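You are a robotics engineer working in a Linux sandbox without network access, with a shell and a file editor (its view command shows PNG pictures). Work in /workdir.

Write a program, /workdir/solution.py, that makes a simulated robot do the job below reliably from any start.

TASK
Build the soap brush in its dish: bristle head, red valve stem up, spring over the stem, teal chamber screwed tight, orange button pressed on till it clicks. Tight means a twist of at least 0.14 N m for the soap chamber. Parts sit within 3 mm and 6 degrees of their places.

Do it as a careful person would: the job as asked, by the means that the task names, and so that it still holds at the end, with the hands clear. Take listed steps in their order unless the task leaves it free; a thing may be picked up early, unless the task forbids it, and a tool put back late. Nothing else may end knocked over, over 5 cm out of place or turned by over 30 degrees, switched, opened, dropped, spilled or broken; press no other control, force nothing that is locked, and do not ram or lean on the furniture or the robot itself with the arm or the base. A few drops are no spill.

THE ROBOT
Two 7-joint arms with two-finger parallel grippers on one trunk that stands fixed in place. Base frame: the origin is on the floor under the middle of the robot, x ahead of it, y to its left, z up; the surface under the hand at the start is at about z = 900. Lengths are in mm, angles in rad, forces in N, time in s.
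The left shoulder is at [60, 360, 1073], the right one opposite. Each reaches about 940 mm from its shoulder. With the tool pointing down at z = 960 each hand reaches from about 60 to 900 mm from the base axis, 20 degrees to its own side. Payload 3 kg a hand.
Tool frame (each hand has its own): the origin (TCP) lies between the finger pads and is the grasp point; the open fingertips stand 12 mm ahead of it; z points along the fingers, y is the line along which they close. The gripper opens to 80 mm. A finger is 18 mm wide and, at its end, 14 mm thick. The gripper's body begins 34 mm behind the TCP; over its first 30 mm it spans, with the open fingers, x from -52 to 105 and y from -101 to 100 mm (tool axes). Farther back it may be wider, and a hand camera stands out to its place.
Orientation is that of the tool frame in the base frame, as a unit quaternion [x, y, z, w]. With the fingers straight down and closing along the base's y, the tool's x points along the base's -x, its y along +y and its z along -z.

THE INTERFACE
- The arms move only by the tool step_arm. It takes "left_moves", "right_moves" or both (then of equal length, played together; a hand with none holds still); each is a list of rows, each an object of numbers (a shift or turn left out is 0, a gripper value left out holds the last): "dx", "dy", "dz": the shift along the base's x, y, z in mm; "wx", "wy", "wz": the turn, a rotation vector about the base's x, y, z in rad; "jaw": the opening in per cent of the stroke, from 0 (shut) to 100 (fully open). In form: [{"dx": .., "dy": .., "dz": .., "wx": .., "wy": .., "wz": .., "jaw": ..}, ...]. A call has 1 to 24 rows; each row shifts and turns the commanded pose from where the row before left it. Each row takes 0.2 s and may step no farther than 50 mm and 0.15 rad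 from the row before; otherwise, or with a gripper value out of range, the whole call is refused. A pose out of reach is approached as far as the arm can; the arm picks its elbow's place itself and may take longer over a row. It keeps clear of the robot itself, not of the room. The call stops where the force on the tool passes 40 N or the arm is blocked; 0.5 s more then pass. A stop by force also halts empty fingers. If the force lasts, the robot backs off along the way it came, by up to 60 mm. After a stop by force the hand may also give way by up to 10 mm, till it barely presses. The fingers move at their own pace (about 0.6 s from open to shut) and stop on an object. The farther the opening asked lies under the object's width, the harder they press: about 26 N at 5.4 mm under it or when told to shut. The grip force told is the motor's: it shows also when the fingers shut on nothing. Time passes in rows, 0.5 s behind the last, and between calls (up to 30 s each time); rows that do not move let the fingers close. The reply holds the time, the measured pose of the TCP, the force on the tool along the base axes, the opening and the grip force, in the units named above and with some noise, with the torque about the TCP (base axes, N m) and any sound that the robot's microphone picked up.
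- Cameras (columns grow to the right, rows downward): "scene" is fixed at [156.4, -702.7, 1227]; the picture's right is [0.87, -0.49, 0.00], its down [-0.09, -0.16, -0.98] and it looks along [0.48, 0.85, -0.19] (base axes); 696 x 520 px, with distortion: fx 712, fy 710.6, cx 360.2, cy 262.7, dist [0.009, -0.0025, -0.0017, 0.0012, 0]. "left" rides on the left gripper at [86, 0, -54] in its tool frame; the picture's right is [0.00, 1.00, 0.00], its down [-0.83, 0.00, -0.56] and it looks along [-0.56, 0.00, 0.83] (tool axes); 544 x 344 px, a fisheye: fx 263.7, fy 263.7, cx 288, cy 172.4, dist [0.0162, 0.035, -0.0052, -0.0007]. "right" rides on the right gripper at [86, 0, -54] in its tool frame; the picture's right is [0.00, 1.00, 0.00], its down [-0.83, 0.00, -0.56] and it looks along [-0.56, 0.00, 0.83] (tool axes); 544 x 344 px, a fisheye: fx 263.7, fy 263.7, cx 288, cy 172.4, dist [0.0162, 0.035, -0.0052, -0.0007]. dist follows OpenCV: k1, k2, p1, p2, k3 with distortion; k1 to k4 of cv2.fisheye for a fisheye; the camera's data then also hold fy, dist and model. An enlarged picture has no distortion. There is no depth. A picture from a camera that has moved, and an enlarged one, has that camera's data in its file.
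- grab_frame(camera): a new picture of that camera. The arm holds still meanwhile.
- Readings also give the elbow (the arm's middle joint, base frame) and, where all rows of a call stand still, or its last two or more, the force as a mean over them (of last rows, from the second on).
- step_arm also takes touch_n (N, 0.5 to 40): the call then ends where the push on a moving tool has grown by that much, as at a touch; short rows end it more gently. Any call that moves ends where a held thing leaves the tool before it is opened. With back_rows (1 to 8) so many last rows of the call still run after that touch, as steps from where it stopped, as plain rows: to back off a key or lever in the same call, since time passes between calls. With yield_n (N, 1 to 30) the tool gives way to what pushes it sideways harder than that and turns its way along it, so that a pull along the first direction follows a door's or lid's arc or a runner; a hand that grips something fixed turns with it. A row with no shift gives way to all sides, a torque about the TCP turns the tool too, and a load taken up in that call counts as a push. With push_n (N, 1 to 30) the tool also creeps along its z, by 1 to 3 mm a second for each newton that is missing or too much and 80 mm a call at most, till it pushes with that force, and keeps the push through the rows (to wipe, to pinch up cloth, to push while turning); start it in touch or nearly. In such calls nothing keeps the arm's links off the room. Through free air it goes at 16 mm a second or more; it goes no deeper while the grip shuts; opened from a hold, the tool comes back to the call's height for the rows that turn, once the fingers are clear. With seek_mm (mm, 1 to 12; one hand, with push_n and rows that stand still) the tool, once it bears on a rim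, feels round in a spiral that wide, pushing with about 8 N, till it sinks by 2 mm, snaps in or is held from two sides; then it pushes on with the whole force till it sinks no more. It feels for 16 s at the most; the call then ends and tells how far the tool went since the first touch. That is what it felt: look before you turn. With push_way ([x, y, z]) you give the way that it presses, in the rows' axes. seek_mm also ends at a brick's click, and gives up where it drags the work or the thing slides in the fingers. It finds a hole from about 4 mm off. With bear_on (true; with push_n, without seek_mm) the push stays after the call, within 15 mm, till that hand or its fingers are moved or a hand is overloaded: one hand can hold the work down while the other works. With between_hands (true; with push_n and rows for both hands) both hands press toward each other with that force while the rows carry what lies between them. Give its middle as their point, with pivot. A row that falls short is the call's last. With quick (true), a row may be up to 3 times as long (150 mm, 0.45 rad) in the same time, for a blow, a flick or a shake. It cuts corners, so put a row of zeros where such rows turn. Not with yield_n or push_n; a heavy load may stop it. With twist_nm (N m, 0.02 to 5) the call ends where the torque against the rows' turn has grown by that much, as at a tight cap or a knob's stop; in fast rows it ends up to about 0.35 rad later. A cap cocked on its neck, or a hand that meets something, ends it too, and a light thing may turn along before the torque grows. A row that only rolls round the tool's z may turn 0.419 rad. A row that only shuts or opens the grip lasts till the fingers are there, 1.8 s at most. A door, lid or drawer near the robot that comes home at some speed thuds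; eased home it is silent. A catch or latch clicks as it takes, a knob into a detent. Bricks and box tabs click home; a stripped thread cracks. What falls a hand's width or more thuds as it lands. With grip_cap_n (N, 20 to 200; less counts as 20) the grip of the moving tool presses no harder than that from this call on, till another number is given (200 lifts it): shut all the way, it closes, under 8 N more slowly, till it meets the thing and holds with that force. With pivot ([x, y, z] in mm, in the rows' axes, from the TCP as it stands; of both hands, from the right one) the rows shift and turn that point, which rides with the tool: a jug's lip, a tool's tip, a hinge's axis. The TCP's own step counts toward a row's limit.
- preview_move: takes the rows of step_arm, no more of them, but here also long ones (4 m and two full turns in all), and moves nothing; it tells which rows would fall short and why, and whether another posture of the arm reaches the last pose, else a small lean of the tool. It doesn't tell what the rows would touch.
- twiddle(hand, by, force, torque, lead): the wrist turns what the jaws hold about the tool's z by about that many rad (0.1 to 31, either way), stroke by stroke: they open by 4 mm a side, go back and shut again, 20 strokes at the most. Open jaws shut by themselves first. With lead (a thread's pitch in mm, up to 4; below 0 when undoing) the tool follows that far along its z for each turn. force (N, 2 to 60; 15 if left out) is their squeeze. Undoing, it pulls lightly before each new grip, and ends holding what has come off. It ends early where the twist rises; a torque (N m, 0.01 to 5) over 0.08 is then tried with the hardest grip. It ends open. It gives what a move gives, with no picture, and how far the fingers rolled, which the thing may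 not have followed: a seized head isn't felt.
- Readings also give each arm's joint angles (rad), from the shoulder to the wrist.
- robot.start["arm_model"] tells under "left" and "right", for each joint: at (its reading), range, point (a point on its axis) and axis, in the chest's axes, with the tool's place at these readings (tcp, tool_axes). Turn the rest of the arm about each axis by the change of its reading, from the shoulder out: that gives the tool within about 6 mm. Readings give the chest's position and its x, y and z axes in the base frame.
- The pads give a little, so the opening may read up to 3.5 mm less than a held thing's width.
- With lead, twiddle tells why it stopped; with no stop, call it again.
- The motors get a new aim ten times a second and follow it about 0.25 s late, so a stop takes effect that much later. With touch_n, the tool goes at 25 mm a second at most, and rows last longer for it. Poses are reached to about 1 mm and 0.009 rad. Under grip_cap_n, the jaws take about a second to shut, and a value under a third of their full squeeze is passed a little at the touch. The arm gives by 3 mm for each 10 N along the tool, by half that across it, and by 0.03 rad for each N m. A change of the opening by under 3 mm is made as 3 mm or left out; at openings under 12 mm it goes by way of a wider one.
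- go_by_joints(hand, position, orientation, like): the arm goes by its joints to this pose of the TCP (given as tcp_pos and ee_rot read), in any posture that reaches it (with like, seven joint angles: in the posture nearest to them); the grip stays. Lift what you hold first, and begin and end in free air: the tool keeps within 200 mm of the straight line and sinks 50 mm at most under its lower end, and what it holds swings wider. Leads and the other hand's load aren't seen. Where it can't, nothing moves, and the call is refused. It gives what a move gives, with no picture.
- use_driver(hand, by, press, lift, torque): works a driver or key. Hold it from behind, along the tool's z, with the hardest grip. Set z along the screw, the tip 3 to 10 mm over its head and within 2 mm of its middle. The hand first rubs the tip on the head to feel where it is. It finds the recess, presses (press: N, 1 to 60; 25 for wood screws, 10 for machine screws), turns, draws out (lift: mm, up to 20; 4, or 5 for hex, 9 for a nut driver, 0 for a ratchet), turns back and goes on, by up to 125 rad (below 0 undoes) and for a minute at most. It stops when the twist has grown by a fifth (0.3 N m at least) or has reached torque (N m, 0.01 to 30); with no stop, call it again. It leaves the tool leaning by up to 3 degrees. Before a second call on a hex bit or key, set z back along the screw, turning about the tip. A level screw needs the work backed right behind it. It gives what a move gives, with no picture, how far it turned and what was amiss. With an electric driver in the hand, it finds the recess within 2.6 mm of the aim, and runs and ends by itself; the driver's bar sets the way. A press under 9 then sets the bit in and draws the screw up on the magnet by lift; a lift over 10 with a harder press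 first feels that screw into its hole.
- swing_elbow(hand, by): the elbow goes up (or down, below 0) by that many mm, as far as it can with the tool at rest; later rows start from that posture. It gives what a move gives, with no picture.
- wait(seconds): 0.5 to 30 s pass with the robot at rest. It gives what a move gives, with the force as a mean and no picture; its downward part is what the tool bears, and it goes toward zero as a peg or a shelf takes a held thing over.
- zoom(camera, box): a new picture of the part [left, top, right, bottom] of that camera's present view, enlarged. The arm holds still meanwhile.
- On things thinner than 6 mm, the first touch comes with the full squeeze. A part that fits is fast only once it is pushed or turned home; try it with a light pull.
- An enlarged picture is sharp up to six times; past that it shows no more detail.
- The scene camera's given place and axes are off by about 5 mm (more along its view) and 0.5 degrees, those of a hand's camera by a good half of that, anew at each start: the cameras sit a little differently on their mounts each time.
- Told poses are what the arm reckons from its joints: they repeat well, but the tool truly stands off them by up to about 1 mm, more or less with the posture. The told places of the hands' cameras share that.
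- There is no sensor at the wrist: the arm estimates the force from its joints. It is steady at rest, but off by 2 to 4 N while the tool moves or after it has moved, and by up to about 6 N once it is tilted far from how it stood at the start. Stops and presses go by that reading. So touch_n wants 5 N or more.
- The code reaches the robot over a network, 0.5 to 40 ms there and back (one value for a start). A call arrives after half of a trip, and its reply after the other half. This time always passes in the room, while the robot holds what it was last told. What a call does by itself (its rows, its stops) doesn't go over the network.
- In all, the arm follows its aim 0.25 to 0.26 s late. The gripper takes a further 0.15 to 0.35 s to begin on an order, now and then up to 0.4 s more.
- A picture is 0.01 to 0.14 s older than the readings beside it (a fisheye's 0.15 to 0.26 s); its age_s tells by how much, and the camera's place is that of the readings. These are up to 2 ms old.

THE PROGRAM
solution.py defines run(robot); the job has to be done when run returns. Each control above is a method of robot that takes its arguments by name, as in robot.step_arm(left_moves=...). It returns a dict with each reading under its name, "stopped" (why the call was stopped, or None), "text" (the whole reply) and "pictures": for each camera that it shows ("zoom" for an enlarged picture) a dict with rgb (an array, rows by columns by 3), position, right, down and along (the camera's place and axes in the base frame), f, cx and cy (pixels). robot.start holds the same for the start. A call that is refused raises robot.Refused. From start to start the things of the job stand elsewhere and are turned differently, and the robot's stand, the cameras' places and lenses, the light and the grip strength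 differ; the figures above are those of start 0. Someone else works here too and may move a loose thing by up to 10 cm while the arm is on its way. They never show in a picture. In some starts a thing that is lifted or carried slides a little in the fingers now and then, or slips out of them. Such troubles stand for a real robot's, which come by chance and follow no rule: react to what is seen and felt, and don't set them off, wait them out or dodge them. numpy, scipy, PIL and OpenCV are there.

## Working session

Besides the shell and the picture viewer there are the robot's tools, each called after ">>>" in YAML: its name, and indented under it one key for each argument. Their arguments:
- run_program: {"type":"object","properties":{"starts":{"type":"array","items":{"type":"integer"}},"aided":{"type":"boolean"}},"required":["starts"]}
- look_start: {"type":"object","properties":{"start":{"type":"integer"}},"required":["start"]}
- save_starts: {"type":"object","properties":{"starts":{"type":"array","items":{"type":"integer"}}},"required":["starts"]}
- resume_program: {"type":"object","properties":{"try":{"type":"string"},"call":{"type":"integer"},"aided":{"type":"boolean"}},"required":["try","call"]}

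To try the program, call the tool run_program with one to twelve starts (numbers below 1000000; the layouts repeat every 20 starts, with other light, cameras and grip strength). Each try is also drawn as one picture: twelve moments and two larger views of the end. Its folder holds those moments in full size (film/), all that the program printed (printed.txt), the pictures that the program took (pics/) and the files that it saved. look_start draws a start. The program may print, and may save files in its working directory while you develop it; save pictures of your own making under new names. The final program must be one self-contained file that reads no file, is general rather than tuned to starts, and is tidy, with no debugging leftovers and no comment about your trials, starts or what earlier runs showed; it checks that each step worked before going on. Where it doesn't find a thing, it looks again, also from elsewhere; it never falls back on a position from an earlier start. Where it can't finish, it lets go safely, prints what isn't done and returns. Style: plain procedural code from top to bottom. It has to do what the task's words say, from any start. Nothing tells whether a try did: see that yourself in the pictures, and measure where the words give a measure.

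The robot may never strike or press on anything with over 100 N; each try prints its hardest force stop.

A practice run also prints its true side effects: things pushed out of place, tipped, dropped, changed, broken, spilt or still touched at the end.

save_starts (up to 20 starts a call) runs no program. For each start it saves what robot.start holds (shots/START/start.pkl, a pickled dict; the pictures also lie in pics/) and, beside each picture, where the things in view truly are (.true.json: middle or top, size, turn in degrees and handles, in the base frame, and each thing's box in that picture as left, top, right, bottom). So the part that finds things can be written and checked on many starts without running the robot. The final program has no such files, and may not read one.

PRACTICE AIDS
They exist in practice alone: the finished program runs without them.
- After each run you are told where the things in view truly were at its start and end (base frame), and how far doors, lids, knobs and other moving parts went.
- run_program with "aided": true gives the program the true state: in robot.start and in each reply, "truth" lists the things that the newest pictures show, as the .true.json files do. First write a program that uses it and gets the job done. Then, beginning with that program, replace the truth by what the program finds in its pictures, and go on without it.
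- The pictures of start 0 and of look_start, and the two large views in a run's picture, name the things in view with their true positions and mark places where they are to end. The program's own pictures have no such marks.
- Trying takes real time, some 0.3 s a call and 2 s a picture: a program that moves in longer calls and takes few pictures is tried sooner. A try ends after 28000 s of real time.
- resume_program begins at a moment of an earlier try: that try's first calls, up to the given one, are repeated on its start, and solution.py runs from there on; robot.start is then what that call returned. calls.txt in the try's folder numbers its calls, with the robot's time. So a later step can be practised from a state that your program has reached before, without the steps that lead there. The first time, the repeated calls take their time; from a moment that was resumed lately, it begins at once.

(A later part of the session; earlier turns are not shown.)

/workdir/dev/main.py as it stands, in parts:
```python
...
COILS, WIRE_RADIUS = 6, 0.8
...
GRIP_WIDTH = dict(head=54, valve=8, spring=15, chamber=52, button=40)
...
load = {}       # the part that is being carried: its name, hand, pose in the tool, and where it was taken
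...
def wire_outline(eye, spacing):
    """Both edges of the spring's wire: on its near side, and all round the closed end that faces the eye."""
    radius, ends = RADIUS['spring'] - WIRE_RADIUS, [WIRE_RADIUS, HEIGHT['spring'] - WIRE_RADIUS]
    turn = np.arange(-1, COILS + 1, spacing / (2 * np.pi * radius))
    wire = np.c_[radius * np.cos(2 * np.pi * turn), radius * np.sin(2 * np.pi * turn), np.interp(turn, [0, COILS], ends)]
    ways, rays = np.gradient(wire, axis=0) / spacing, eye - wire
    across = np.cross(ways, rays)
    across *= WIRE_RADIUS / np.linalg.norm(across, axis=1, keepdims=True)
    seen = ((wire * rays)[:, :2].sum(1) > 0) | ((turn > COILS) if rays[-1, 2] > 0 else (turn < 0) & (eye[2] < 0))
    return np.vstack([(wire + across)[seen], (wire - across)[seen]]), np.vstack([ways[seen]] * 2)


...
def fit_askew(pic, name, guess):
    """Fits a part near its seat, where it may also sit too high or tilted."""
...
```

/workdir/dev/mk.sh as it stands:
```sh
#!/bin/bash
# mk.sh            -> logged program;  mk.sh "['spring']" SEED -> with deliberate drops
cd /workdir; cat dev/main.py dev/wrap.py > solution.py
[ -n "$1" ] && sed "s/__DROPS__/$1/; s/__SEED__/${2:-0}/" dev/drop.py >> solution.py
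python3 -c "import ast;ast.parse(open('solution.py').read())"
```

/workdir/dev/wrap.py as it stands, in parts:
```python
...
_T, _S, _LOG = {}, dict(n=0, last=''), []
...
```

```bash
cd /workdir && sed -n 1000,1070p dev/main.py; cat dev/wrap.py dev/drop.py dev/brief.py
```

```text
        move(hand, pose_at(3 * UP) @ aim[hand])
        move(hand, pose_at(3 * UP) @ goal)
        move(hand, pose_at(-4 * UP) @ goal, step=2, touch=6)
        places.update({name: pose_at(shift) @ places[name] for name in built})
        let_go(hand, 'chamber')
    raise Trouble('the brush is off the middle of its dish')


def free_hands():
    """Sets down what is being carried where it was taken, and lifts the hands clear."""
    if load:
        hand, name, tool = load['hand'], load['name'], load['taken_at']
        travel(hand, tool)
        move(hand, pose_at(-1 * UP) @ tool, step=4, touch=6)
        let_go(hand, name)
    for hand in SIDE:
        aim[hand] = tool_pose(hand)
        if now[hand + '_grip_force'] > 5:
            set_jaw(hand, min(now[hand + '_opening'] + 14, 80))
        lift_clear(hand)


def build():
    """Does all the steps that are still to be done."""
    for name in BASE:
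        if missing:
            search()
        if name == 'button' and name not in built:
            if 'tight' not in done:
                screw()
            centre(1.2)
        if name not in built:
            install(name)
    if 'clicked' not in done:
        press()
    centre(1.5)
    if not examine(go_over_brush(), 'button'):
        raise Trouble('the button does not sit right')


def run(robot):
    now.update(robot.start, robot=robot)
    aim.update({hand: tool_pose(hand) for hand in SIDE})
    missing.update(dict.fromkeys(SHAPES, raised((aim['left'] + aim['right']) / 2, TABLE)[:3, 3]))
    troubles = []
    while len(troubles) < 20 and all(troubles.count(trouble) < 4 for trouble in troubles):
        try:
            if troubles:
                free_hands()
                if 'dish' in places:
                    review()
            build()
            print('The brush is built.')
            break
        except (Trouble, robot.Refused) as trouble:
            troubles.append(str(trouble))
            print(f'Trouble: {trouble}.')
    else:
        undone = [f'{name} not in place' for name in BASE if name not in built]
        undone += ['chamber not tight'] * ('tight' not in done) + ['button not clicked'] * ('clicked' not in done)
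        print('Not done: ' + ', '.join(undone or ['brush not checked in the middle of its dish']) + '.')
    try:
        free_hands()
        for hand in SIDE:
            if aim[hand][2, 3] < TABLE + 200:
                move(hand, lookout(hand, aim[hand][:3, 3], 0, TABLE + 250))
    except (Trouble, robot.Refused) as trouble:
        print(f'Not done: the hands are not clear, as {trouble}.')


# ================= development logging =================
import time as _time, pickle as _pickle
np.set_printoptions(precision=1, suppress=True, linewidth=200)
_N = dict(dish='brush dish', head='bristle head', valve='brush valve', spring='valve spring', chamber='soap chamber', button='push button')
_T, _S, _LOG = {}, dict(n=0, last=''), []
def _tr(n):
    t = _T.get(_N[n])
    return f"[{t['centre'][0]:.0f} {t['centre'][1]:.0f} {t['foot_top_z'][0]:.0f}-{t['foot_top_z'][1]:.0f} t{t['tilt']}]" if t else '?'
import builtins as _b
_out = open('log.txt', 'w')
def print(*a):
    _b.print(*a, file=_out, flush=True)
    if not str(a[0]).startswith((' ', '>>', 'CPU', 'END')): _b.print(_S['n'], *a)
_call = call
def call(name, **kw):
    try: _call(name, **kw)
    finally: _S['n'] += 1; _note(name, kw, _S['r'])
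    return _S['r']
class _Spy:
    def __init__(s, r): s.r = r; s.start = r.start; s.Refused = r.Refused
    def __getattr__(s, n):
        def f(**k):
            _S['r'] = getattr(s.r, n)(**k); return _S['r']
        return f
def _note(name, kw, r):
    if name == 'zoom':
        _T.update({t['name']: t for t in r.get('truth', [])})
        return r
    h = 'left' if 'left_moves' in kw or kw.get('hand') == 'left' else 'right'
    rows = kw.get(h + '_moves', [])
    opts = {k: v for k, v in kw.items() if not k.endswith('moves')}
    tp = tool_pose(h)
    print(f"  {_S['n']:3d} t{r['clock']:.0f} {h[0]} n{len(rows)} {opts or ''} {np.array(r[h+'_tcp_pos'])} yaw{np.degrees(yaw_of(h, tp)):.0f} lean{180 - tilt_of(tp):.1f} o{r[h+'_opening']} F{np.array(r[h+'_ft_force'])} Tz{r[h+'_wrist_torque'][2]}",
          ('STOP ' + r['stopped'][:(24 if 'asked' in r['stopped'] else 300)]) if r['stopped'] else '', ('HEARD ' + str(r['heard'])) if r.get('heard') else '')
    return r
def _fitlog(f):
    def g(pic, name, *a, **k):
        if _S.get('in'): return f(pic, name, *a, **k)
        _S['in'] = 1
        t0 = _time.process_time(); before = {n: p.copy() for n, p in places.items()}
        out = f(pic, name, *a, **k); pose, q = out[:2]; _S['in'] = 0
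        if pose is not None and (f.__name__ != 'spot' or q > 0.5):
            mid = out_of(pose, HEIGHT[name] / 2 * UP)
            extra = f"held {(np.linalg.inv(pic['tool']) @ pose)[:3, 3]} guess {(np.linalg.inv(pic['tool']) @ a[0])[:3, 3]}" if f.__name__ == 'fit_held' else ''
            print(f"  {_S['n']:3d}   {f.__name__} {name} q{q:.2f} [{mid[0]:.1f} {mid[1]:.1f} {pose[2, 3]:.1f} t{tilt_of(pose):.1f}] true {_tr(name)} {extra} {_time.process_time() - t0:.1f}s")
        _LOG.append(dict(n=_S['n'], f=f.__name__, name=name, args=a, kw=k, pose=pose, q=q, places=before, built=list(built), camera=pic['camera'], tool=pic['tool'], opening=pic['opening'], holding=pic['holding'], truth=dict(_T)))
        return out
    return g
for _f in ('fit_near', 'fit_resting', 'fit_held', 'spot', 'fit_askew'):
    if _f in globals(): globals()[_f] = _fitlog(globals()[_f])
def _steplog(f):
    def g(*a, **k):
        print('>>', f.__name__, *[x for x in a if isinstance(x, (str, float))])
        out = f(*a, **k)
        if f.__name__ == 'calibrate': print('   offsets', offsets)
        return out
    g.__name__ = f.__name__
    return g
for _f in ('search', 'calibrate', 'pick', 'put', 'screw', 'centre', 'press', 'review', 'free_hands', 'lay_down'):
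    if _f in globals(): globals()[_f] = _steplog(globals()[_f])
_run = run
def run(robot):
    try:
        _run(_Spy(robot))
    finally:
        _pickle.dump(_LOG, open('fits.pkl', 'wb'))
        print('CPU', _time.process_time(), done)
        print('END', ' '.join(n + _tr(n) for n in _N))


# ---- dev harness: lets go of chosen parts on the way, as if they had slipped
import zlib as _zlib
_DROPS = __DROPS__
class _Dropper:
    def __init__(s, r):
        s.r, s.start, s.Refused = r, r.start, r.Refused
        s.rng = np.random.default_rng(_zlib.crc32(r.start['pictures']['scene']['rgb'].tobytes()) + __SEED__)
        s.plan = {n: s.rng.uniform(0.05, 1) for n in _DROPS}
    def __getattr__(s, n): return getattr(s.r, n)
    def step_arm(s, **k):
        name = load.get('name'); key = str(load.get('hand')) + '_moves'
        if name in s.plan and key in k and 'touch_n' not in k:
            rows = k[key]; length = sum(np.hypot(r.get('dx', 0), r.get('dy', 0)) for r in rows)
            if length > 25:
                cut = max(1, int(s.plan.pop(name) * (len(rows) - 4)))
                rows = [dict(r) for r in rows[:cut + 3]]
                rows[cut - 1]['jaw'] = min((GRIP_WIDTH[name] + 14) / 0.8, 100)
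                s.r.step_arm(**{key: rows})
                r = s.r.step_arm(**{key: [dict(jaw=0)]}); _S['n'] += 1
                r['stopped'] = 'DROP'
                return r
        return s.r.step_arm(**k)
_run2 = run
def run(robot): _run2(_Dropper(robot))
import sys,re
# brief.py runs/X [from to]: log without plain moves
d=sys.argv[1]; a,b=(int(sys.argv[2]),int(sys.argv[3])) if len(sys.argv)>3 else (0,10**9); full=len(sys.argv)>4
n=0
for l in open(d+'/log.txt'):
    m=re.match(r'\s+(\d+) ',l)
    if m: n=int(m.group(1))
    if not a<=n<=b: continue
    if re.match(r'\s+\d+ t\d+ ',l) and not full and 'STOP' not in l and 'HEARD' not in l and 'touch_n' not in l: continue
    l=re.sub(r'\s+',' ',l).replace("{'touch_n': 6}",'T6').replace('stopped in row','row').replace('[ ','[')
    print(l[:190])
```

```bash
cd /workdir && python3 dev/brief.py runs/026_start5 | cut -c1-200 | head -220
```

```text
>> search 
 3 spot valve q1.16 [540.1 4.5 895.1 t0.0] true [540 4 900-944 t0] 0.2s 
 3 spot chamber q1.08 [502.0 -67.9 894.2 t0.0] true [501 -68 900-952 t0] 0.4s 
 3 spot button q1.22 [541.7 -134.3 894.1 t0.0] true [541 -134 900-923 t0] 0.2s 
 6 spot head q1.12 [615.0 -84.4 894.0 t0.0] true [615 -84 900-946 t0] 0.3s 
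 7 spot spring q1.06 [492.5 82.9 890.1 t0.0] true [488 84 900-924 t0] 1.2s 
 13 spot dish q0.84 [391.8 19.5 895.0 t0.0] true [392 21 900-916 t0] 0.5s 
>> pick head 
>> calibrate left 
 15 fit_resting dish q1.02 [393.4 22.1 894.3 t0.0] true [392 21 900-916 t0] 0.5s 
 17 fit_resting dish q0.99 [393.1 19.2 894.5 t0.0] true [392 21 900-916 t0] 0.6s 
 19 fit_resting dish q1.03 [390.2 18.8 894.3 t0.0] true [392 21 900-916 t0] 0.5s 
 offsets {'left': array([1.8, -1.5, -5.6])} 
 22 fit_resting head q1.08 [615.0 -84.6 900.0 t0.0] true [615 -84 900-946 t0] 0.1s 
 24 t43 l n9 T6 [614.8 -84.8 933.7] yaw-39 lean0.1 o74.0 F[0.1 1.3 -0.6] Tz0.04 
>> put head 
 28 fit_held head q0.91 [391.9 20.4 967.1 t0.1] true [392 21 967-1013 t0] held [-0.1 0.2 33. ] guess [-0.1 0. 34.1] 0.0s 
 28 fit_near dish q1.04 [391.4 20.7 900.0 t0.0] true [392 21 900-916 t0] 0.1s 
 30 t53 l n9 T6 [392. 20. 938.4] yaw-46 lean0.1 o52.8 F[0.7 0.6 -0.9] Tz0.03 STOP row 9 (left h 
 33 fit_askew head q1.12 [391.5 20.4 905.0 t0.0] true [391 21 905-951 t0] 0.1s 
>> pick valve 
 36 fit_resting valve q1.15 [540.1 3.8 900.0 t0.0] true [540 4 900-944 t0] 0.1s 
 38 t64 l n9 T6 [540.3 3.7 934.7] yaw-66 lean0.0 o28.0 F[0.4 1. -0.4] Tz0.06 
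>> put valve 
 42 t70 l n7 [421.3 16.9 1006.3] yaw-50 lean0.1 o0.0 F[0.8 0.3 0. ] Tz-0.03 STOP DROP 
Trouble: the valve slipped out of the fingers. 
>> free_hands 
>> review 
 45 fit_resting dish q1.18 [391.5 21.0 900.0 t0.0] true [392 21 900-916 t0] 0.1s 
 46 fit_askew head q1.02 [391.6 20.5 905.0 t0.0] true [391 21 905-951 t0] 0.1s 
 47 fit_askew valve q0.44 [387.3 24.8 939.0 t0.0] true [494 8 900-944 t0] 1.3s 
>> search 
 50 spot valve q1.03 [491.7 8.7 900.0 t0.0] true [494 8 900-944 t0] 1.6s 
>> pick valve 
 53 fit_resting valve q1.17 [494.1 8.1 900.0 t0.0] true [494 8 900-944 t0] 0.1s 
 55 t88 l n9 T6 [494.3 8.2 934.9] yaw-39 lean0.3 o28.0 F[0.1 0.1 0. ] Tz-0.01 
>> put valve 
 59 fit_held valve q0.92 [392.1 20.4 973.5 t0.2] true [392 21 973-1017 t0] held [0.4 0.2 34.2] guess [0.4 0. 34.9] 0.0s 
 59 fit_near head q0.99 [390.9 20.7 905.0 t0.0] true [391 21 905-951 t0] 0.1s 
 61 t97 l n9 T6 [391.3 20.6 973.5] yaw-46 lean0.5 o7.2 F[0.8 -0.1 1.3] Tz-0.04 STOP row 9 (left h 
 64 fit_askew valve q0.91 [391.3 20.7 939.0 t0.0] true [391 21 939-983 t0] 0.0s 
>> pick spring 
 67 fit_resting spring q1.18 [488.1 83.4 900.0 t0.0] true [488 84 900-924 t0] 0.2s 
 69 fit_resting spring q1.23 [488.0 83.1 900.0 t0.0] true [488 84 900-924 t0] 0.2s 
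 71 t115 l n18 T6 [488.3 82.5 920.9] yaw-153 lean0.5 o24.0 F[1. 0.7 -0.1] Tz0.0 
>> put spring 
 75 t122 l n16 [433.3 48.1 1021.4] yaw-92 lean0.6 o0.0 F[0.5 0.2 -0.6] Tz-0.03 STOP DROP 
Trouble: the spring slipped out of the fingers. 
>> free_hands 
>> review 
 78 fit_resting dish q1.14 [391.1 20.7 900.0 t0.0] true [392 21 900-916 t0] 0.1s 
 79 fit_askew head q0.93 [391.2 20.3 905.0 t0.0] true [391 21 905-951 t0] 0.1s 
 80 fit_askew valve q0.87 [391.2 20.6 939.0 t0.0] true [391 21 939-983 t0] 0.1s 
 81 fit_askew spring q0.15 [382.2 30.0 957.0 t0.0] true [453 60 900-924 t0] 4.6s 
>> search 
 84 spot spring q1.15 [451.4 60.3 900.0 t0.0] true [453 60 900-924 t0] 6.9s 
>> pick spring 
 87 fit_resting spring q1.10 [452.0 59.8 900.0 t0.0] true [453 60 900-924 t0] 0.2s 
 89 fit_resting spring q0.99 [452.2 59.8 900.0 t0.0] true [453 60 900-924 t0] 0.2s 
 91 fit_resting spring q1.11 [452.1 59.7 900.0 t0.0] true [453 60 900-924 t0] 0.1s 
 93 t170 l n18 T6 [451.9 59.7 920.8] yaw-158 lean12.3 o24.4 F[1.3 0.1 0.9] Tz0.05 
>> put spring 
 97 fit_held spring q0.99 [391.4 20.5 1006.2 t0.4] true [391 21 1006-1030 t0] held [4.6 0.1 19.9] guess [4.6 0. 20.3] 0.1s 
 97 fit_near valve q0.94 [391.2 20.5 939.0 t0.0] true [391 21 939-983 t0] 0.1s 
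 99 t182 l n14 T6 [391.6 19.9 977.7] yaw-46 lean12.5 o13.6 F[0.8 1.6 0.7] Tz-0.09 STOP row 14 (left 
 102 fit_askew spring q1.08 [391.8 19.5 957.0 t0.0] true [391 20 957-981 t0] 0.1s 
>> pick chamber 
 105 fit_resting chamber q1.08 [500.9 -68.2 900.0 t0.0] true [501 -68 900-952 t0] 0.1s 
 107 t194 l n17 T6 [501.3 -68.3 929.3] yaw-89 lean0.2 o71.6 F[-0.1 0.1 -0.2] Tz0.03 
>> put chamber 
 111 fit_held chamber q0.80 [391.6 20.3 1005.3 t0.1] true [391 20 1005-1057 t0] held [-0.2 0.2 28.9] guess [-0.2 0. 29.4] 0.1s 
 111 fit_near head q0.87 [390.9 20.7 905.0 t0.0] true [391 21 905-951 t0] 0.1s 
 113 t206 l n18 T6 [390.9 20.7 974.2] yaw-46 lean0.1 o51.2 F[0.1 1. 0. ] Tz0.0 STOP row 18 (left 
 116 fit_askew chamber q0.12 [399.8 18.6 1002.2 t24.4] true [391 21 945-997 t0] 1.4s 
 117 fit_askew chamber q0.88 [391.0 20.6 945.0 t0.0] true [391 21 945-997 t0] 0.1s 
>> screw 
 118 fit_resting chamber q0.95 [390.7 20.8 945.3 t0.0] true [391 21 945-997 t0] 0.2s 
 120 t216 l n10 T6 [390.9 20.6 974.3] yaw41 lean0.2 o72.0 F[0.8 -0.1 0.5] Tz-0.05 
 141 t274 l n24 {'push_n': 25, 'twist_nm': 0.22} [391.2 20.3 967.3] yaw26 lean0.6 o51.2 F[0. -0.4 2.2] Tz0.03 STOP row 7 (left h 
 143 t277 l n24 {'push_n': 25, 'twist_nm': 0.22} [391.8 20.2 967.1] yaw24 lean0.6 o51.2 F[1.1 0.6 3. ] Tz-0.03 STOP row 3 (left h 
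 147 fit_askew chamber q0.11 [391.0 30.2 998.4 t24.9] true [390 21 939-991 t0] 1.6s 
 148 fit_resting chamber q0.96 [390.1 20.3 939.8 t0.0] true [390 21 939-991 t0] 0.3s 
>> centre 1.2 
 149 fit_resting dish q1.13 [391.7 19.9 900.0 t0.0] true [392 20 900-916 t0] 0.1s 
 150 fit_resting chamber q0.94 [390.1 20.2 939.8 t0.0] true [390 21 939-991 t0] 0.1s 
 152 t288 l n10 T6 [390.2 20.3 968.5] yaw-45 lean0.1 o72.0 F[0.4 1.1 0.6] Tz-0.1 
 156 t294 l n4 T6 [391.6 19.4 968.8] yaw-45 lean0.1 o51.2 F[0.6 0.7 -0.3] Tz-0.04 STOP row 4 (left h 
 159 fit_askew chamber q0.13 [392.4 21.1 999.5 t15.7] true [392 20 939-991 t0] 2.2s 
 160 fit_resting dish q1.12 [391.3 20.2 900.0 t0.0] true [392 20 900-916 t0] 0.1s 
 161 fit_resting chamber q0.85 [390.8 20.1 939.8 t0.0] true [392 20 939-991 t0] 0.1s 
>> pick button 
 164 fit_resting button q1.20 [540.9 -134.6 900.0 t0.0] true [541 -134 900-923 t0] 0.0s 
 166 t310 l n20 T6 [541.7 -134. 919.8] yaw-46 lean0.2 o54.4 F[0.4 0.3 -1.4] Tz0.02 
>> put button 
 170 fit_held button q0.82 [390.7 21.0 1015.7 t0.2] true [391 21 1015-1039 t0] held [0.2 0.2 18.7] guess [0.2 0. 19.8] 0.0s 
 170 fit_near chamber q0.89 [391.0 20.0 939.8 t0.0] true [392 20 939-991 t0] 0.1s 
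 172 t319 l n7 T6 [391.1 19.2 1005.6] yaw-46 lean0.2 o38.4 F[0.6 0.3 0.7] Tz-0.13 STOP row 7 (left h 
 175 fit_askew button q1.08 [391.0 19.6 986.8 t0.0] true [391 20 986-1010 t0] 0.1s 
>> press 
 176 fit_resting button q1.19 [391.0 19.6 986.6 t0.0] true [391 20 986-1010 t0] 0.1s 
 179 t328 l n17 {'touch_n': 12} [391.3 19. 1021.6] yaw-46 lean0.1 o0.0 F[-0.4 1.1 0.9] Tz-0.08 STOP row 15 (left HEARD snap 
>> centre 1.5 
 182 fit_resting dish q1.07 [391.3 20.2 900.0 t0.0] true [392 20 900-916 t0] 0.1s 
 183 fit_resting chamber q0.86 [391.0 19.7 939.8 t0.0] true [392 20 939-991 t0] 0.1s 
 184 fit_askew button q1.06 [391.4 19.5 985.2 t0.0] true [392 20 985-1009 t0] 0.1s 
The brush is built. 
>> free_hands 
CPU 66.140193596 {'clicked', 'tight'} 
END dish[392 20 900-916 t0] head[392 20 905-951 t0] valve[391 20 939-983 t0] spring[391 20 957-981 t0] chamber[392 20 939-991 t0] button[392 20 985-1009 t0] 
```

```bash
cd /workdir && python3 dev/brief.py runs/026_start17 | cut -c1-200 | sed -n 1,90p
```

```text
>> search 
 3 spot dish q0.86 [435.7 16.0 900.7 t0.0] true [436 16 900-916 t0] 0.3s 
 3 spot spring q1.05 [614.9 -102.9 892.9 t0.0] true [608 -97 900-924 t0] 0.8s 
 3 spot chamber q1.11 [546.5 -23.6 901.2 t0.0] true [547 -23 900-952 t0] 0.3s 
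 5 spot valve q0.88 [347.4 63.7 901.6 t0.0] true [347 64 900-944 t0] 0.1s 
 7 spot head q0.98 [384.2 111.7 902.4 t0.0] true [384 112 900-946 t0] 0.6s 
 7 spot button q1.20 [516.1 121.3 902.5 t0.0] true [517 122 900-923 t0] 0.2s 
>> pick head 
>> calibrate left 
 9 fit_resting dish q0.96 [435.2 16.1 900.5 t0.0] true [436 16 900-916 t0] 0.6s 
 11 fit_resting dish q0.97 [436.0 16.3 900.4 t0.0] true [436 16 900-916 t0] 0.6s 
 13 fit_resting dish q1.00 [436.0 15.5 900.4 t0.0] true [436 16 900-916 t0] 0.6s 
 offsets {'left': array([-0.4, -0.4, 0.4])} 
 16 fit_resting head q1.13 [384.2 111.4 900.0 t0.0] true [384 112 900-946 t0] 0.1s 
 18 t29 l n9 T6 [384.4 111.6 933.8] yaw-82 lean0.2 o74.0 F[1. 0. 0.5] Tz0.18 
>> put head 
 22 fit_held head q0.99 [435.3 15.6 965.9 t0.1] true [435 16 966-1012 t0] held [-0.1 0.1 33.8] guess [-0.1 0. 33.7] 0.1s 
 22 fit_near dish q0.95 [435.4 15.8 900.0 t0.0] true [436 16 900-916 t0] 0.1s 
 24 t38 l n8 T6 [435.7 15.8 938.8] yaw-43 lean0.3 o52.6 F[0. 1. 2.1] Tz0.15 STOP row 8 (left h 
 27 fit_askew head q1.06 [435.7 16.1 905.0 t0.0] true [436 16 905-951 t0] 0.1s 
>> pick valve 
 30 fit_resting valve q1.24 [347.4 63.4 900.0 t0.0] true [347 64 900-944 t0] 0.1s 
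 32 t48 l n9 T6 [347.7 63. 934.9] yaw-46 lean0.1 o27.6 F[1.3 0.7 1.4] Tz0.32 
>> put valve 
 36 t54 l n6 [436. 15.9 1008.2] yaw-42 lean0.3 o0.0 F[0.5 1. 0.9] Tz0.18 STOP DROP 
Trouble: the valve slipped out of the fingers. 
>> free_hands 
>> review 
 38 fit_resting dish q1.07 [435.4 15.9 900.0 t0.0] true [436 16 900-916 t0] 0.1s 
 39 fit_askew head q1.03 [435.7 15.8 905.0 t0.0] true [436 16 905-951 t0] 0.1s 
 40 fit_askew valve q0.44 [431.5 19.7 939.0 t0.0] true [385 44 900-944 t0] 1.1s 
>> search 
 43 spot valve q0.94 [385.3 43.0 900.0 t0.0] true [385 44 900-944 t0] 1.4s 
>> pick valve 
 46 fit_resting valve q1.14 [385.6 43.4 900.0 t0.0] true [385 44 900-944 t0] 0.1s 
 48 t72 l n9 T6 [385.2 43. 934.8] yaw-44 lean0.4 o28.1 F[1.7 1.4 0.8] Tz0.18 
>> put valve 
 52 fit_held valve q0.78 [436.1 16.3 973.2 t0.2] true [436 17 973-1017 t0] held [0.1 0.1 34.7] guess [0.1 -0. 34.9] 0.0s 
 52 fit_near head q0.99 [435.9 15.8 905.0 t0.0] true [436 16 905-951 t0] 0.1s 
 54 t80 l n9 T6 [436.1 15.1 973.7] yaw-42 lean0.4 o7.2 F[0.9 0.1 1. ] Tz0.14 STOP row 9 (left h 
 57 fit_askew valve q0.94 [436.0 15.3 939.0 t0.0] true [436 16 939-983 t0] 0.1s 
>> pick spring 
 60 fit_resting spring q0.98 [607.6 -97.2 900.0 t0.0] true [608 -97 900-924 t0] 0.2s 
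 62 t94 l n18 T6 [607.6 -97.3 921.9] yaw-40 lean6.1 o24.2 F[1.5 1.4 1.1] Tz0.12 
>> put spring 
 66 t99 l n9 [510.1 -33. 1023.8] yaw-42 lean6.2 o0.0 F[0.6 0.5 0.3] Tz0.04 STOP DROP 
Trouble: the spring slipped out of the fingers. 
>> free_hands 
>> review 
 69 fit_resting dish q1.08 [435.6 15.7 900.0 t0.0] true [436 16 900-916 t0] 0.1s 
 70 fit_askew head q0.95 [436.0 15.7 905.0 t0.0] true [436 16 905-951 t0] 0.1s 
 71 fit_askew valve q0.93 [436.3 15.1 939.0 t0.0] true [436 16 939-983 t0] 0.1s 
 72 fit_askew spring q0.13 [427.8 21.5 957.0 t0.0] true [569 -73 900-924 t0] 5.3s 
>> search 
 75 spot spring q1.04 [569.8 -74.7 900.0 t0.0] true [569 -73 900-924 t0] 4.0s 
>> pick spring 
 78 fit_resting spring q0.99 [569.3 -73.6 900.0 t0.0] true [569 -73 900-924 t0] 0.2s 
 80 t131 l n19 T6 [569.4 -73.5 921. ] yaw-40 lean17.1 o23.7 F[-0.3 1.1 1.2] Tz0.1 
>> put spring 
 84 fit_held spring q0.85 [442.5 9.5 1004.3 t0.2] true [442 10 1005-1029 t0] held [-6.7 0.1 22.2] guess [-6.3 0. 21.2] 0.0s 
 84 fit_near valve q0.89 [435.8 15.2 939.0 t0.0] true [436 16 939-983 t0] 0.1s 
 87 t142 l n14 T6 [436.1 15. 979.1] yaw-42 lean17.0 o13.9 F[0.1 1.6 2.1] Tz0.23 STOP row 14 (left 
 90 fit_askew spring q1.04 [435.9 15.0 957.0 t0.0] true [436 16 957-981 t0] 0.1s 
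>> pick chamber 
 93 fit_resting chamber q1.02 [546.9 -23.8 900.0 t0.0] true [547 -23 900-952 t0] 0.1s 
 95 fit_resting chamber q1.05 [546.4 -23.6 900.0 t0.0] true [547 -23 900-952 t0] 0.1s 
 97 t161 l n16 T6 [545.9 -23. 928.6] yaw22 lean0.2 o71.8 F[0.5 -0.2 1.1] Tz0.19 
>> put chamber 
 101 fit_held chamber q0.73 [437.1 16.1 1005.0 t0.0] true [437 16 1005-1057 t0] held [-0.2 0.1 28.5] guess [-0.2 0. 28.8] 0.1s 
 101 fit_near head q0.87 [436.0 16.0 905.0 t0.0] true [436 16 905-951 t0] 0.1s 
 103 t173 l n18 T6 [435.6 15.6 973.8] yaw-42 lean0.1 o51.2 F[1.1 0.4 1.3] Tz0.21 STOP row 18 (left 
 106 fit_askew chamber q0.15 [436.6 23.1 1016.1 t24.6] true [436 16 945-997 t0] 2.1s 
 107 fit_askew chamber q0.88 [436.5 15.4 945.0 t0.0] true [436 16 945-997 t0] 0.1s 
>> screw 
 108 fit_resting chamber q0.94 [436.3 15.6 945.2 t0.0] true [436 16 945-997 t0] 0.2s 
 110 t184 l n10 T6 [436.6 15.6 973.3] yaw44 lean0.1 o72.2 F[2. 0.5 1. ] Tz0.16 
 131 t239 l n24 {'push_n': 25, 'twist_nm': 0.22} [437.2 15.8 968.4] yaw41 lean0.5 o51.4 F[2.3 0.6 3.5] Tz0.16 STOP row 3 (left h 
 133 t241 l n24 {'push_n': 25, 'twist_nm': 0.22} [437.2 15.2 968.3] yaw39 lean0.6 o51.4 F[2.5 0.9 3.5] Tz0.22 STOP row 3 (left h 
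 137 fit_askew chamber q0.14 [433.5 21.7 998.1 t1.2] true [436 15 939-991 t0] 2.5s 
 138 fit_resting chamber q1.08 [435.5 14.4 939.4 t0.0] true [436 15 939-991 t0] 0.2s 
>> centre 1.2 
 139 fit_resting dish q1.10 [435.7 15.4 900.0 t0.0] true [436 16 900-916 t0] 0.1s 
 140 fit_resting chamber q1.08 [435.5 14.4 939.4 t0.0] true [436 15 939-991 t0] 0.1s 
>> pick button 
 143 fit_resting button q1.26 [516.7 121.4 900.0 t0.0] true [517 122 900-923 t0] 0.0s 
 145 t258 l n20 T6 [517.2 121.2 919.7] yaw17 lean0.3 o54.3 F[1.2 1. 1.3] Tz0.24 
>> put button 
 149 fit_held button q0.74 [435.3 15.0 1013.6 t0.1] true [435 15 1013-1037 t0] held [0.5 0.1 19.8] guess [0.5 0. 19.6] 0.0s 
 149 fit_near chamber q0.88 [436.0 14.6 939.4 t0.0] true [436 15 939-991 t0] 0.1s 
 151 t268 l n7 T6 [436.7 14. 1006.2] yaw-43 lean0.2 o38.5 F[1.4 1.4 2.3] Tz0.28 STOP row 7 (left h 
```

```bash
cd /workdir
cat > dev/drop.py <<'EOF'


# ---- dev harness: lets go of chosen parts on the way, tilted, as if they had slipped
import zlib as _zlib
_DROPS = __DROPS__
class _Dropper:
    def __init__(s, r):
        s.r, s.start, s.Refused = r, r.start, r.Refused
        s.rng = np.random.default_rng(_zlib.crc32(r.start['pictures']['scene']['rgb'].tobytes()) + __SEED__)
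        s.plan = {n: s.rng.uniform(0.05, 0.9) for n in _DROPS}
    def __getattr__(s, n): return getattr(s.r, n)
    def step_arm(s, **k):
        name = load.get('name'); key = str(load.get('hand')) + '_moves'
        if name in s.plan and key in k and 'touch_n' not in k:
            rows = k[key]; length = sum(np.hypot(r.get('dx', 0), r.get('dy', 0)) for r in rows)
            if length > 25:
                cut = max(1, int(s.plan.pop(name) * (len(rows) - 2)))
                r = s.r.step_arm(**{key: [dict(r) for r in rows[:cut]] + [dict(dz=25), {}]})
                y = Rot.from_quat(r[load['hand'] + '_ee_rot']).apply([0, 1, 0]) * s.rng.uniform(0.5, 0.8) / 8
                turn = lambda w: dict(wx=float(w[0]), wy=float(w[1]), wz=float(w[2]))
                s.r.step_arm(**{key: [turn(y)] * 8 + [{}]})
                s.r.step_arm(**{key: [dict(jaw=min((GRIP_WIDTH[name] + 14) / 0.8, 100))]})
                s.r.step_arm(**{key: [turn(-y)] * 8 + [{}]})
                r = s.r.step_arm(**{key: [dict(jaw=0)]}); _S['n'] += 4
                r['stopped'] = 'DROP'
                return r
        return s.r.step_arm(**k)
_run2 = run
def run(robot): _run2(_Dropper(robot))
EOF
python3 - <<'EOF'
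import re
p='/workdir/dev/main.py'; s=open(p).read()
s=s.replace("""    wire = np.c_[radius * np.cos(2 * np.pi * turn), radius * np.sin(2 * np.pi * turn), np.interp(turn, [0, COILS], ends)]
""","""    angle = 2 * np.pi * turn
    wire = np.c_[radius * np.cos(angle), radius * np.sin(angle), np.interp(turn, [0, COILS], ends)]
""")
open(p,'w').write(s)
EOF
dev/mk.sh "['valve','spring']" 1; cat dev/rp.py dev/lib.py dev/qs.py
```

```text
"""replay helpers: load fits of a run"""
import sys, json, pickle, glob, numpy as np, cv2
sys.path.insert(0,'dev')
import main as M
np.set_printoptions(precision=2,suppress=True,linewidth=200)
NAMES = dict(dish='brush dish', head='bristle head', valve='brush valve', spring='valve spring', chamber='soap chamber', button='push button')
def fits(d): 
    L=pickle.load(open(d+'/fits.pkl','rb'))
    for l in L: l['dir']=d
    return L
def pic_of(l):
    zs=[int(x.split()[0]) for x in open(l['dir']+'/calls.txt') if x.split()[-1]=='zoom']
    f=sorted(glob.glob(l['dir']+'/pics/*_zoom.png'),key=lambda f:int(f.split('/')[-1].split('_')[0]))[zs.index(l['n'])]; raw=json.load(open(f[:-3]+'json')); raw['rgb']=cv2.imread(f)[:,:,::-1].copy()
    M.now.update(left_opening=l['opening'],left_tcp_pos=l['tool'][:3,3],left_ee_rot=M.turn_of(l['tool']).as_quat()); pic=M.read_picture(raw,'left'); pic['camera']=l['camera']; pic['holding']=l.get('holding')
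    M.places.clear(); M.places.update(l['places']); M.built[:]=l['built']
    return pic
def draw(pic, name, pose, scale=3, crop=True):
    im = cv2.resize(pic['rgb'][:, :, ::-1], None, fx=scale, fy=scale, interpolation=cv2.INTER_CUBIC)
    P, N = M.seen_outline(pic, name, pose, 1.0)
    if not len(P): return im
    px=M.project(pic,P); d,i=pic['tree'].query(np.c_[px,3*M.doubled(N)]); t=pic['weights'][i]*np.exp(-.5*(d/1.2)**2)
    for (u, v), w in zip(px, t):
        cv2.circle(im, (int((u + .5) * scale * 4), int((v + .5) * scale * 4)), 8, (0, 255, 0) if w > .3 else (255, 0, 255), -1, cv2.LINE_AA, 2)
    if crop:
        a=px*scale; c=(a.min(0)+a.max(0))/2; h=(a.max(0)-a.min(0)).max()/2+20*scale
        im=cv2.getRectSubPix(im,(int(2*h),int(2*h)),tuple(map(float,c)))
    return im
def sheet(ims, out='/tmp/a.png', cols=4, size=420, labels=None):
    cols=min(cols,len(ims))
    W = np.zeros((size * ((len(ims) + cols - 1) // cols), size * cols, 3), np.uint8)
    for k, im in enumerate(ims):
        t = cv2.resize(im, (size, size), interpolation=cv2.INTER_AREA if im.shape[0]>size else cv2.INTER_CUBIC)
        if labels: cv2.putText(t, labels[k], (3, 14), cv2.FONT_HERSHEY_SIMPLEX, .45, (0, 255, 255), 1)
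        W[k // cols * size:(k // cols + 1) * size, k % cols * size:(k % cols + 1) * size] = t
    cv2.imwrite(out, W)
if __name__=='__main__':
    ims=[];lab=[]
    for a in sys.argv[1:]:
        if a.startswith('runs'): L=fits(a); continue
        n,_,name=a.partition(':'); crop=not n.endswith('f'); n=int(n.rstrip('f'))
        for l in L:
            if l['n']==n and l['pose'] is not None and (not name or l['name']==name):
                ims.append(draw(pic_of(l),l['name'],l['pose'],crop=crop)); lab.append(f"{l['dir'][5:]} {n} {l['name']} {l['q']:.2f}")
    sheet(ims,labels=lab)
import sys, json, glob, os, pickle, numpy as np, cv2
sys.path.insert(0, '/workdir/dev')
from PIL import Image
def zooms(run):
    """call number -> png path"""
    calls = [l.split() for l in open(run + '/calls.txt') if l[0].isdigit()]
    ns = [int(c[0]) for c in calls if c[-1] == 'zoom']
    fs = sorted(glob.glob(run + '/pics/*_zoom.png'), key=lambda f: int(os.path.basename(f).split('_')[0]))
    return dict(zip(ns, fs))
import sys; sys.path.insert(0,'dev')
from rp import *
from collections import defaultdict
S=defaultdict(lambda:[[],[]])
for d in sys.argv[1:]:
    try: L=fits(d)
    except Exception: continue
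    for l in L:
        t=l['truth'].get(NAMES[l['name']])
        if l['pose'] is None or not t: continue
        mid=M.out_of(l['pose'],M.HEIGHT[l['name']]/2*M.UP); e=np.linalg.norm(mid-t['centre'])
        f=l['f'].replace('fit_upright','fit_near')
        if f=='fit_near' and l['name'] in l['built']: f='built'
        if e<(16 if f=='spot' else 5) : S[l['name'],f][0].append(l['q'])
        elif e>25: S[l['name'],f][1].append(l['q'])
for k in sorted(S):
    a,b=S[k]
    print(f'{k[0]:8s}{k[1]:10s}',len(a),np.percentile(a,[0,10,50,90]) if a else '','false',len(b),np.percentile(b,[50,90,99,100]) if b else '')
```

>>> run_program:
  starts: [5,14]
  aided: true

```text
start 5: the program ran to its end; ended at 133 s after 97 calls; force stops 0; side effects: none; picture: runs/027_start5/film.png
truly, at the start (base frame, mm): brush dish middle [392.0, 21.0, 908.0], turned -114.0 degrees; bristle head middle [615.0, -84.0, 923.0], turned 119.0 degrees; brush valve middle [540.0, 4.0, 922.0], turned 78.0 degrees; valve spring middle [488.0, 84.0, 912.0], turned 30.0 degrees; soap chamber middle [501.0, -68.0, 926.0], turned 152.0 degrees; push button middle [541.0, -134.0, 912.0], turned 50.0 degrees; kitchen scale tare button middle [584.0, 119.0, 919.0], slid to -0.0 (shut 0.0, open 2.0); kitchen scale middle [601.0, 219.0, 909.0], turned -42.0 degrees; knob middle [749.0, 425.0, 1175.0], turned -45.0 degrees; kitchen roll middle [749.0, 425.0, 1024.0], turned -45.0 degrees
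truly, at the end (base frame, mm): brush dish middle [392.0, 21.0, 908.0], turned -114.0 degrees; bristle head middle [391.0, 21.0, 928.0], turned 112.0 degrees; brush valve middle [537.0, -37.0, 909.0], turned 26.0 degrees; valve spring middle [488.0, 84.0, 912.0], turned 30.0 degrees; soap chamber middle [501.0, -68.0, 926.0], turned 152.0 degrees; push button middle [541.0, -134.0, 912.0], turned 50.0 degrees; kitchen scale tare button middle [584.0, 119.0, 919.0], slid to -0.0 (shut 0.0, open 2.0); kitchen scale middle [601.0, 219.0, 909.0], turned -42.0 degrees; dish cloth middle [755.0, 16.0, 904.0], its own corners [[621.0, 16.0, 903.0], [755.0, -117.0, 904.0], [886.0, 18.0, 903.0], [754.0, 146.0, 903.0]], 100% lying open
truly, parts that move: kitchen scale tare button slides from 0 (shut) to 2 (open) mm: -0 at the start, -0 to -0 on the way, -0 at the end; blender speed dial turns from 0 (shut) to 120 (open) degrees: 0 at the start, 0 to 0 on the way, 0 at the end; dial turns from 0 (shut) to 355 (open) degrees: 0 at the start, 0 to 0 on the way, 0 at the end
45 Trouble: the valve slipped out of the fingers.
53 Trouble: no hand can get at the valve.
59 Trouble: no hand can get at the valve.
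68 Trouble: no hand can get at the valve.
75 Trouble: the valve is not where it was seen.
97 Trouble: no hand can get at the valve.
97 Not done: valve not in place, spring not in place, chamber not in place, button not in place, chamber not tight, button not clicked.

start 14: the program ran to its end; ended at 347 s after 203 calls; force stops 0; side effects: none; picture: runs/027_start14/film.png
truly, at the start (base frame, mm): brush dish middle [560.0, -165.0, 908.0], turned -47.0 degrees; bristle head middle [413.0, 92.0, 923.0], turned -18.0 degrees; brush valve middle [462.0, 33.0, 922.0], turned 74.0 degrees; valve spring middle [529.0, -35.0, 912.0], turned 128.0 degrees; soap chamber middle [625.0, -44.0, 926.0], turned -22.0 degrees; push button middle [476.0, -71.0, 912.0], turned 75.0 degrees; kitchen scale tare button middle [584.0, 118.0, 919.0], slid to -0.0 (shut 0.0, open 2.0); kitchen scale middle [601.0, 219.0, 909.0], turned -42.0 degrees; dish cloth middle [755.0, 16.0, 904.0], its own corners [[621.0, 16.0, 903.0], [755.0, -118.0, 904.0], [886.0, 18.0, 903.0], [755.0, 146.0, 903.0]], 100% lying open; kitchen roll middle [750.0, 424.0, 1024.0], turned -45.0 degrees; milk jug middle [799.0, 269.0, 950.0], turned -135.0 degrees; blender speed dial middle [861.0, 111.0, 985.0], turned to 0.0 degrees (shut 0.0, open 120.0)
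truly, at the end (base frame, mm): brush dish middle [560.0, -165.0, 908.0], turned -47.0 degrees; bristle head middle [560.0, -165.0, 928.0], turned -26.0 degrees; brush valve middle [561.0, -165.0, 961.0], turned 156.0 degrees; valve spring middle [549.0, 129.0, 925.0], turned 12.0 degrees; soap chamber middle [625.0, -44.0, 926.0], turned -22.0 degrees; push button middle [476.0, -71.0, 912.0], turned 75.0 degrees; kitchen scale tare button middle [584.0, 118.0, 919.0], slid to -0.0 (shut 0.0, open 2.0); kitchen scale middle [601.0, 219.0, 909.0], turned -42.0 degrees; dish cloth middle [755.0, 16.0, 904.0], its own corners [[621.0, 16.0, 903.0], [755.0, -118.0, 904.0], [886.0, 18.0, 903.0], [755.0, 146.0, 903.0]], 100% lying open; blender speed dial middle [861.0, 111.0, 985.0], turned to 0.0 degrees (shut 0.0, open 120.0); milk jug middle [799.0, 269.0, 950.0], turned -135.0 degrees; kitchen roll middle [750.0, 424.0, 1024.0], turned -45.0 degrees; blender jug middle [944.0, 159.0, 1153.0], turned -45.0 degrees; kitchen roll stand middle [750.0, 424.0, 1037.0], turned -45.0 degrees; blender middle [926.0, 177.0, 975.0], turned -45.0 degrees
truly, parts that move: kitchen scale tare button slides from 0 (shut) to 2 (open) mm: -0 at the start, -0 to -0 on the way, -0 at the end; blender speed dial turns from 0 (shut) to 120 (open) degrees: 0 at the start, 0 to 0 on the way, 0 at the end; dial turns from 0 (shut) to 355 (open) degrees: 0 at the start, 0 to 0 on the way, 0 at the end
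39 Trouble: the valve slipped out of the fingers.
69 Trouble: the fingers did not close on the spring.
78 Trouble: the spring is not where it was seen.
100 Trouble: the spring slipped out of the fingers.
152 Trouble: the spring does not go in.
174 Trouble: the hand met something beside the spring.
183 Trouble: the hand met something beside the spring.
192 Trouble: the hand met something beside the spring.
201 Trouble: the hand met something beside the spring.
201 Not done: spring not in place, chamber not in place, button not in place, chamber not tight, button not clicked.
```

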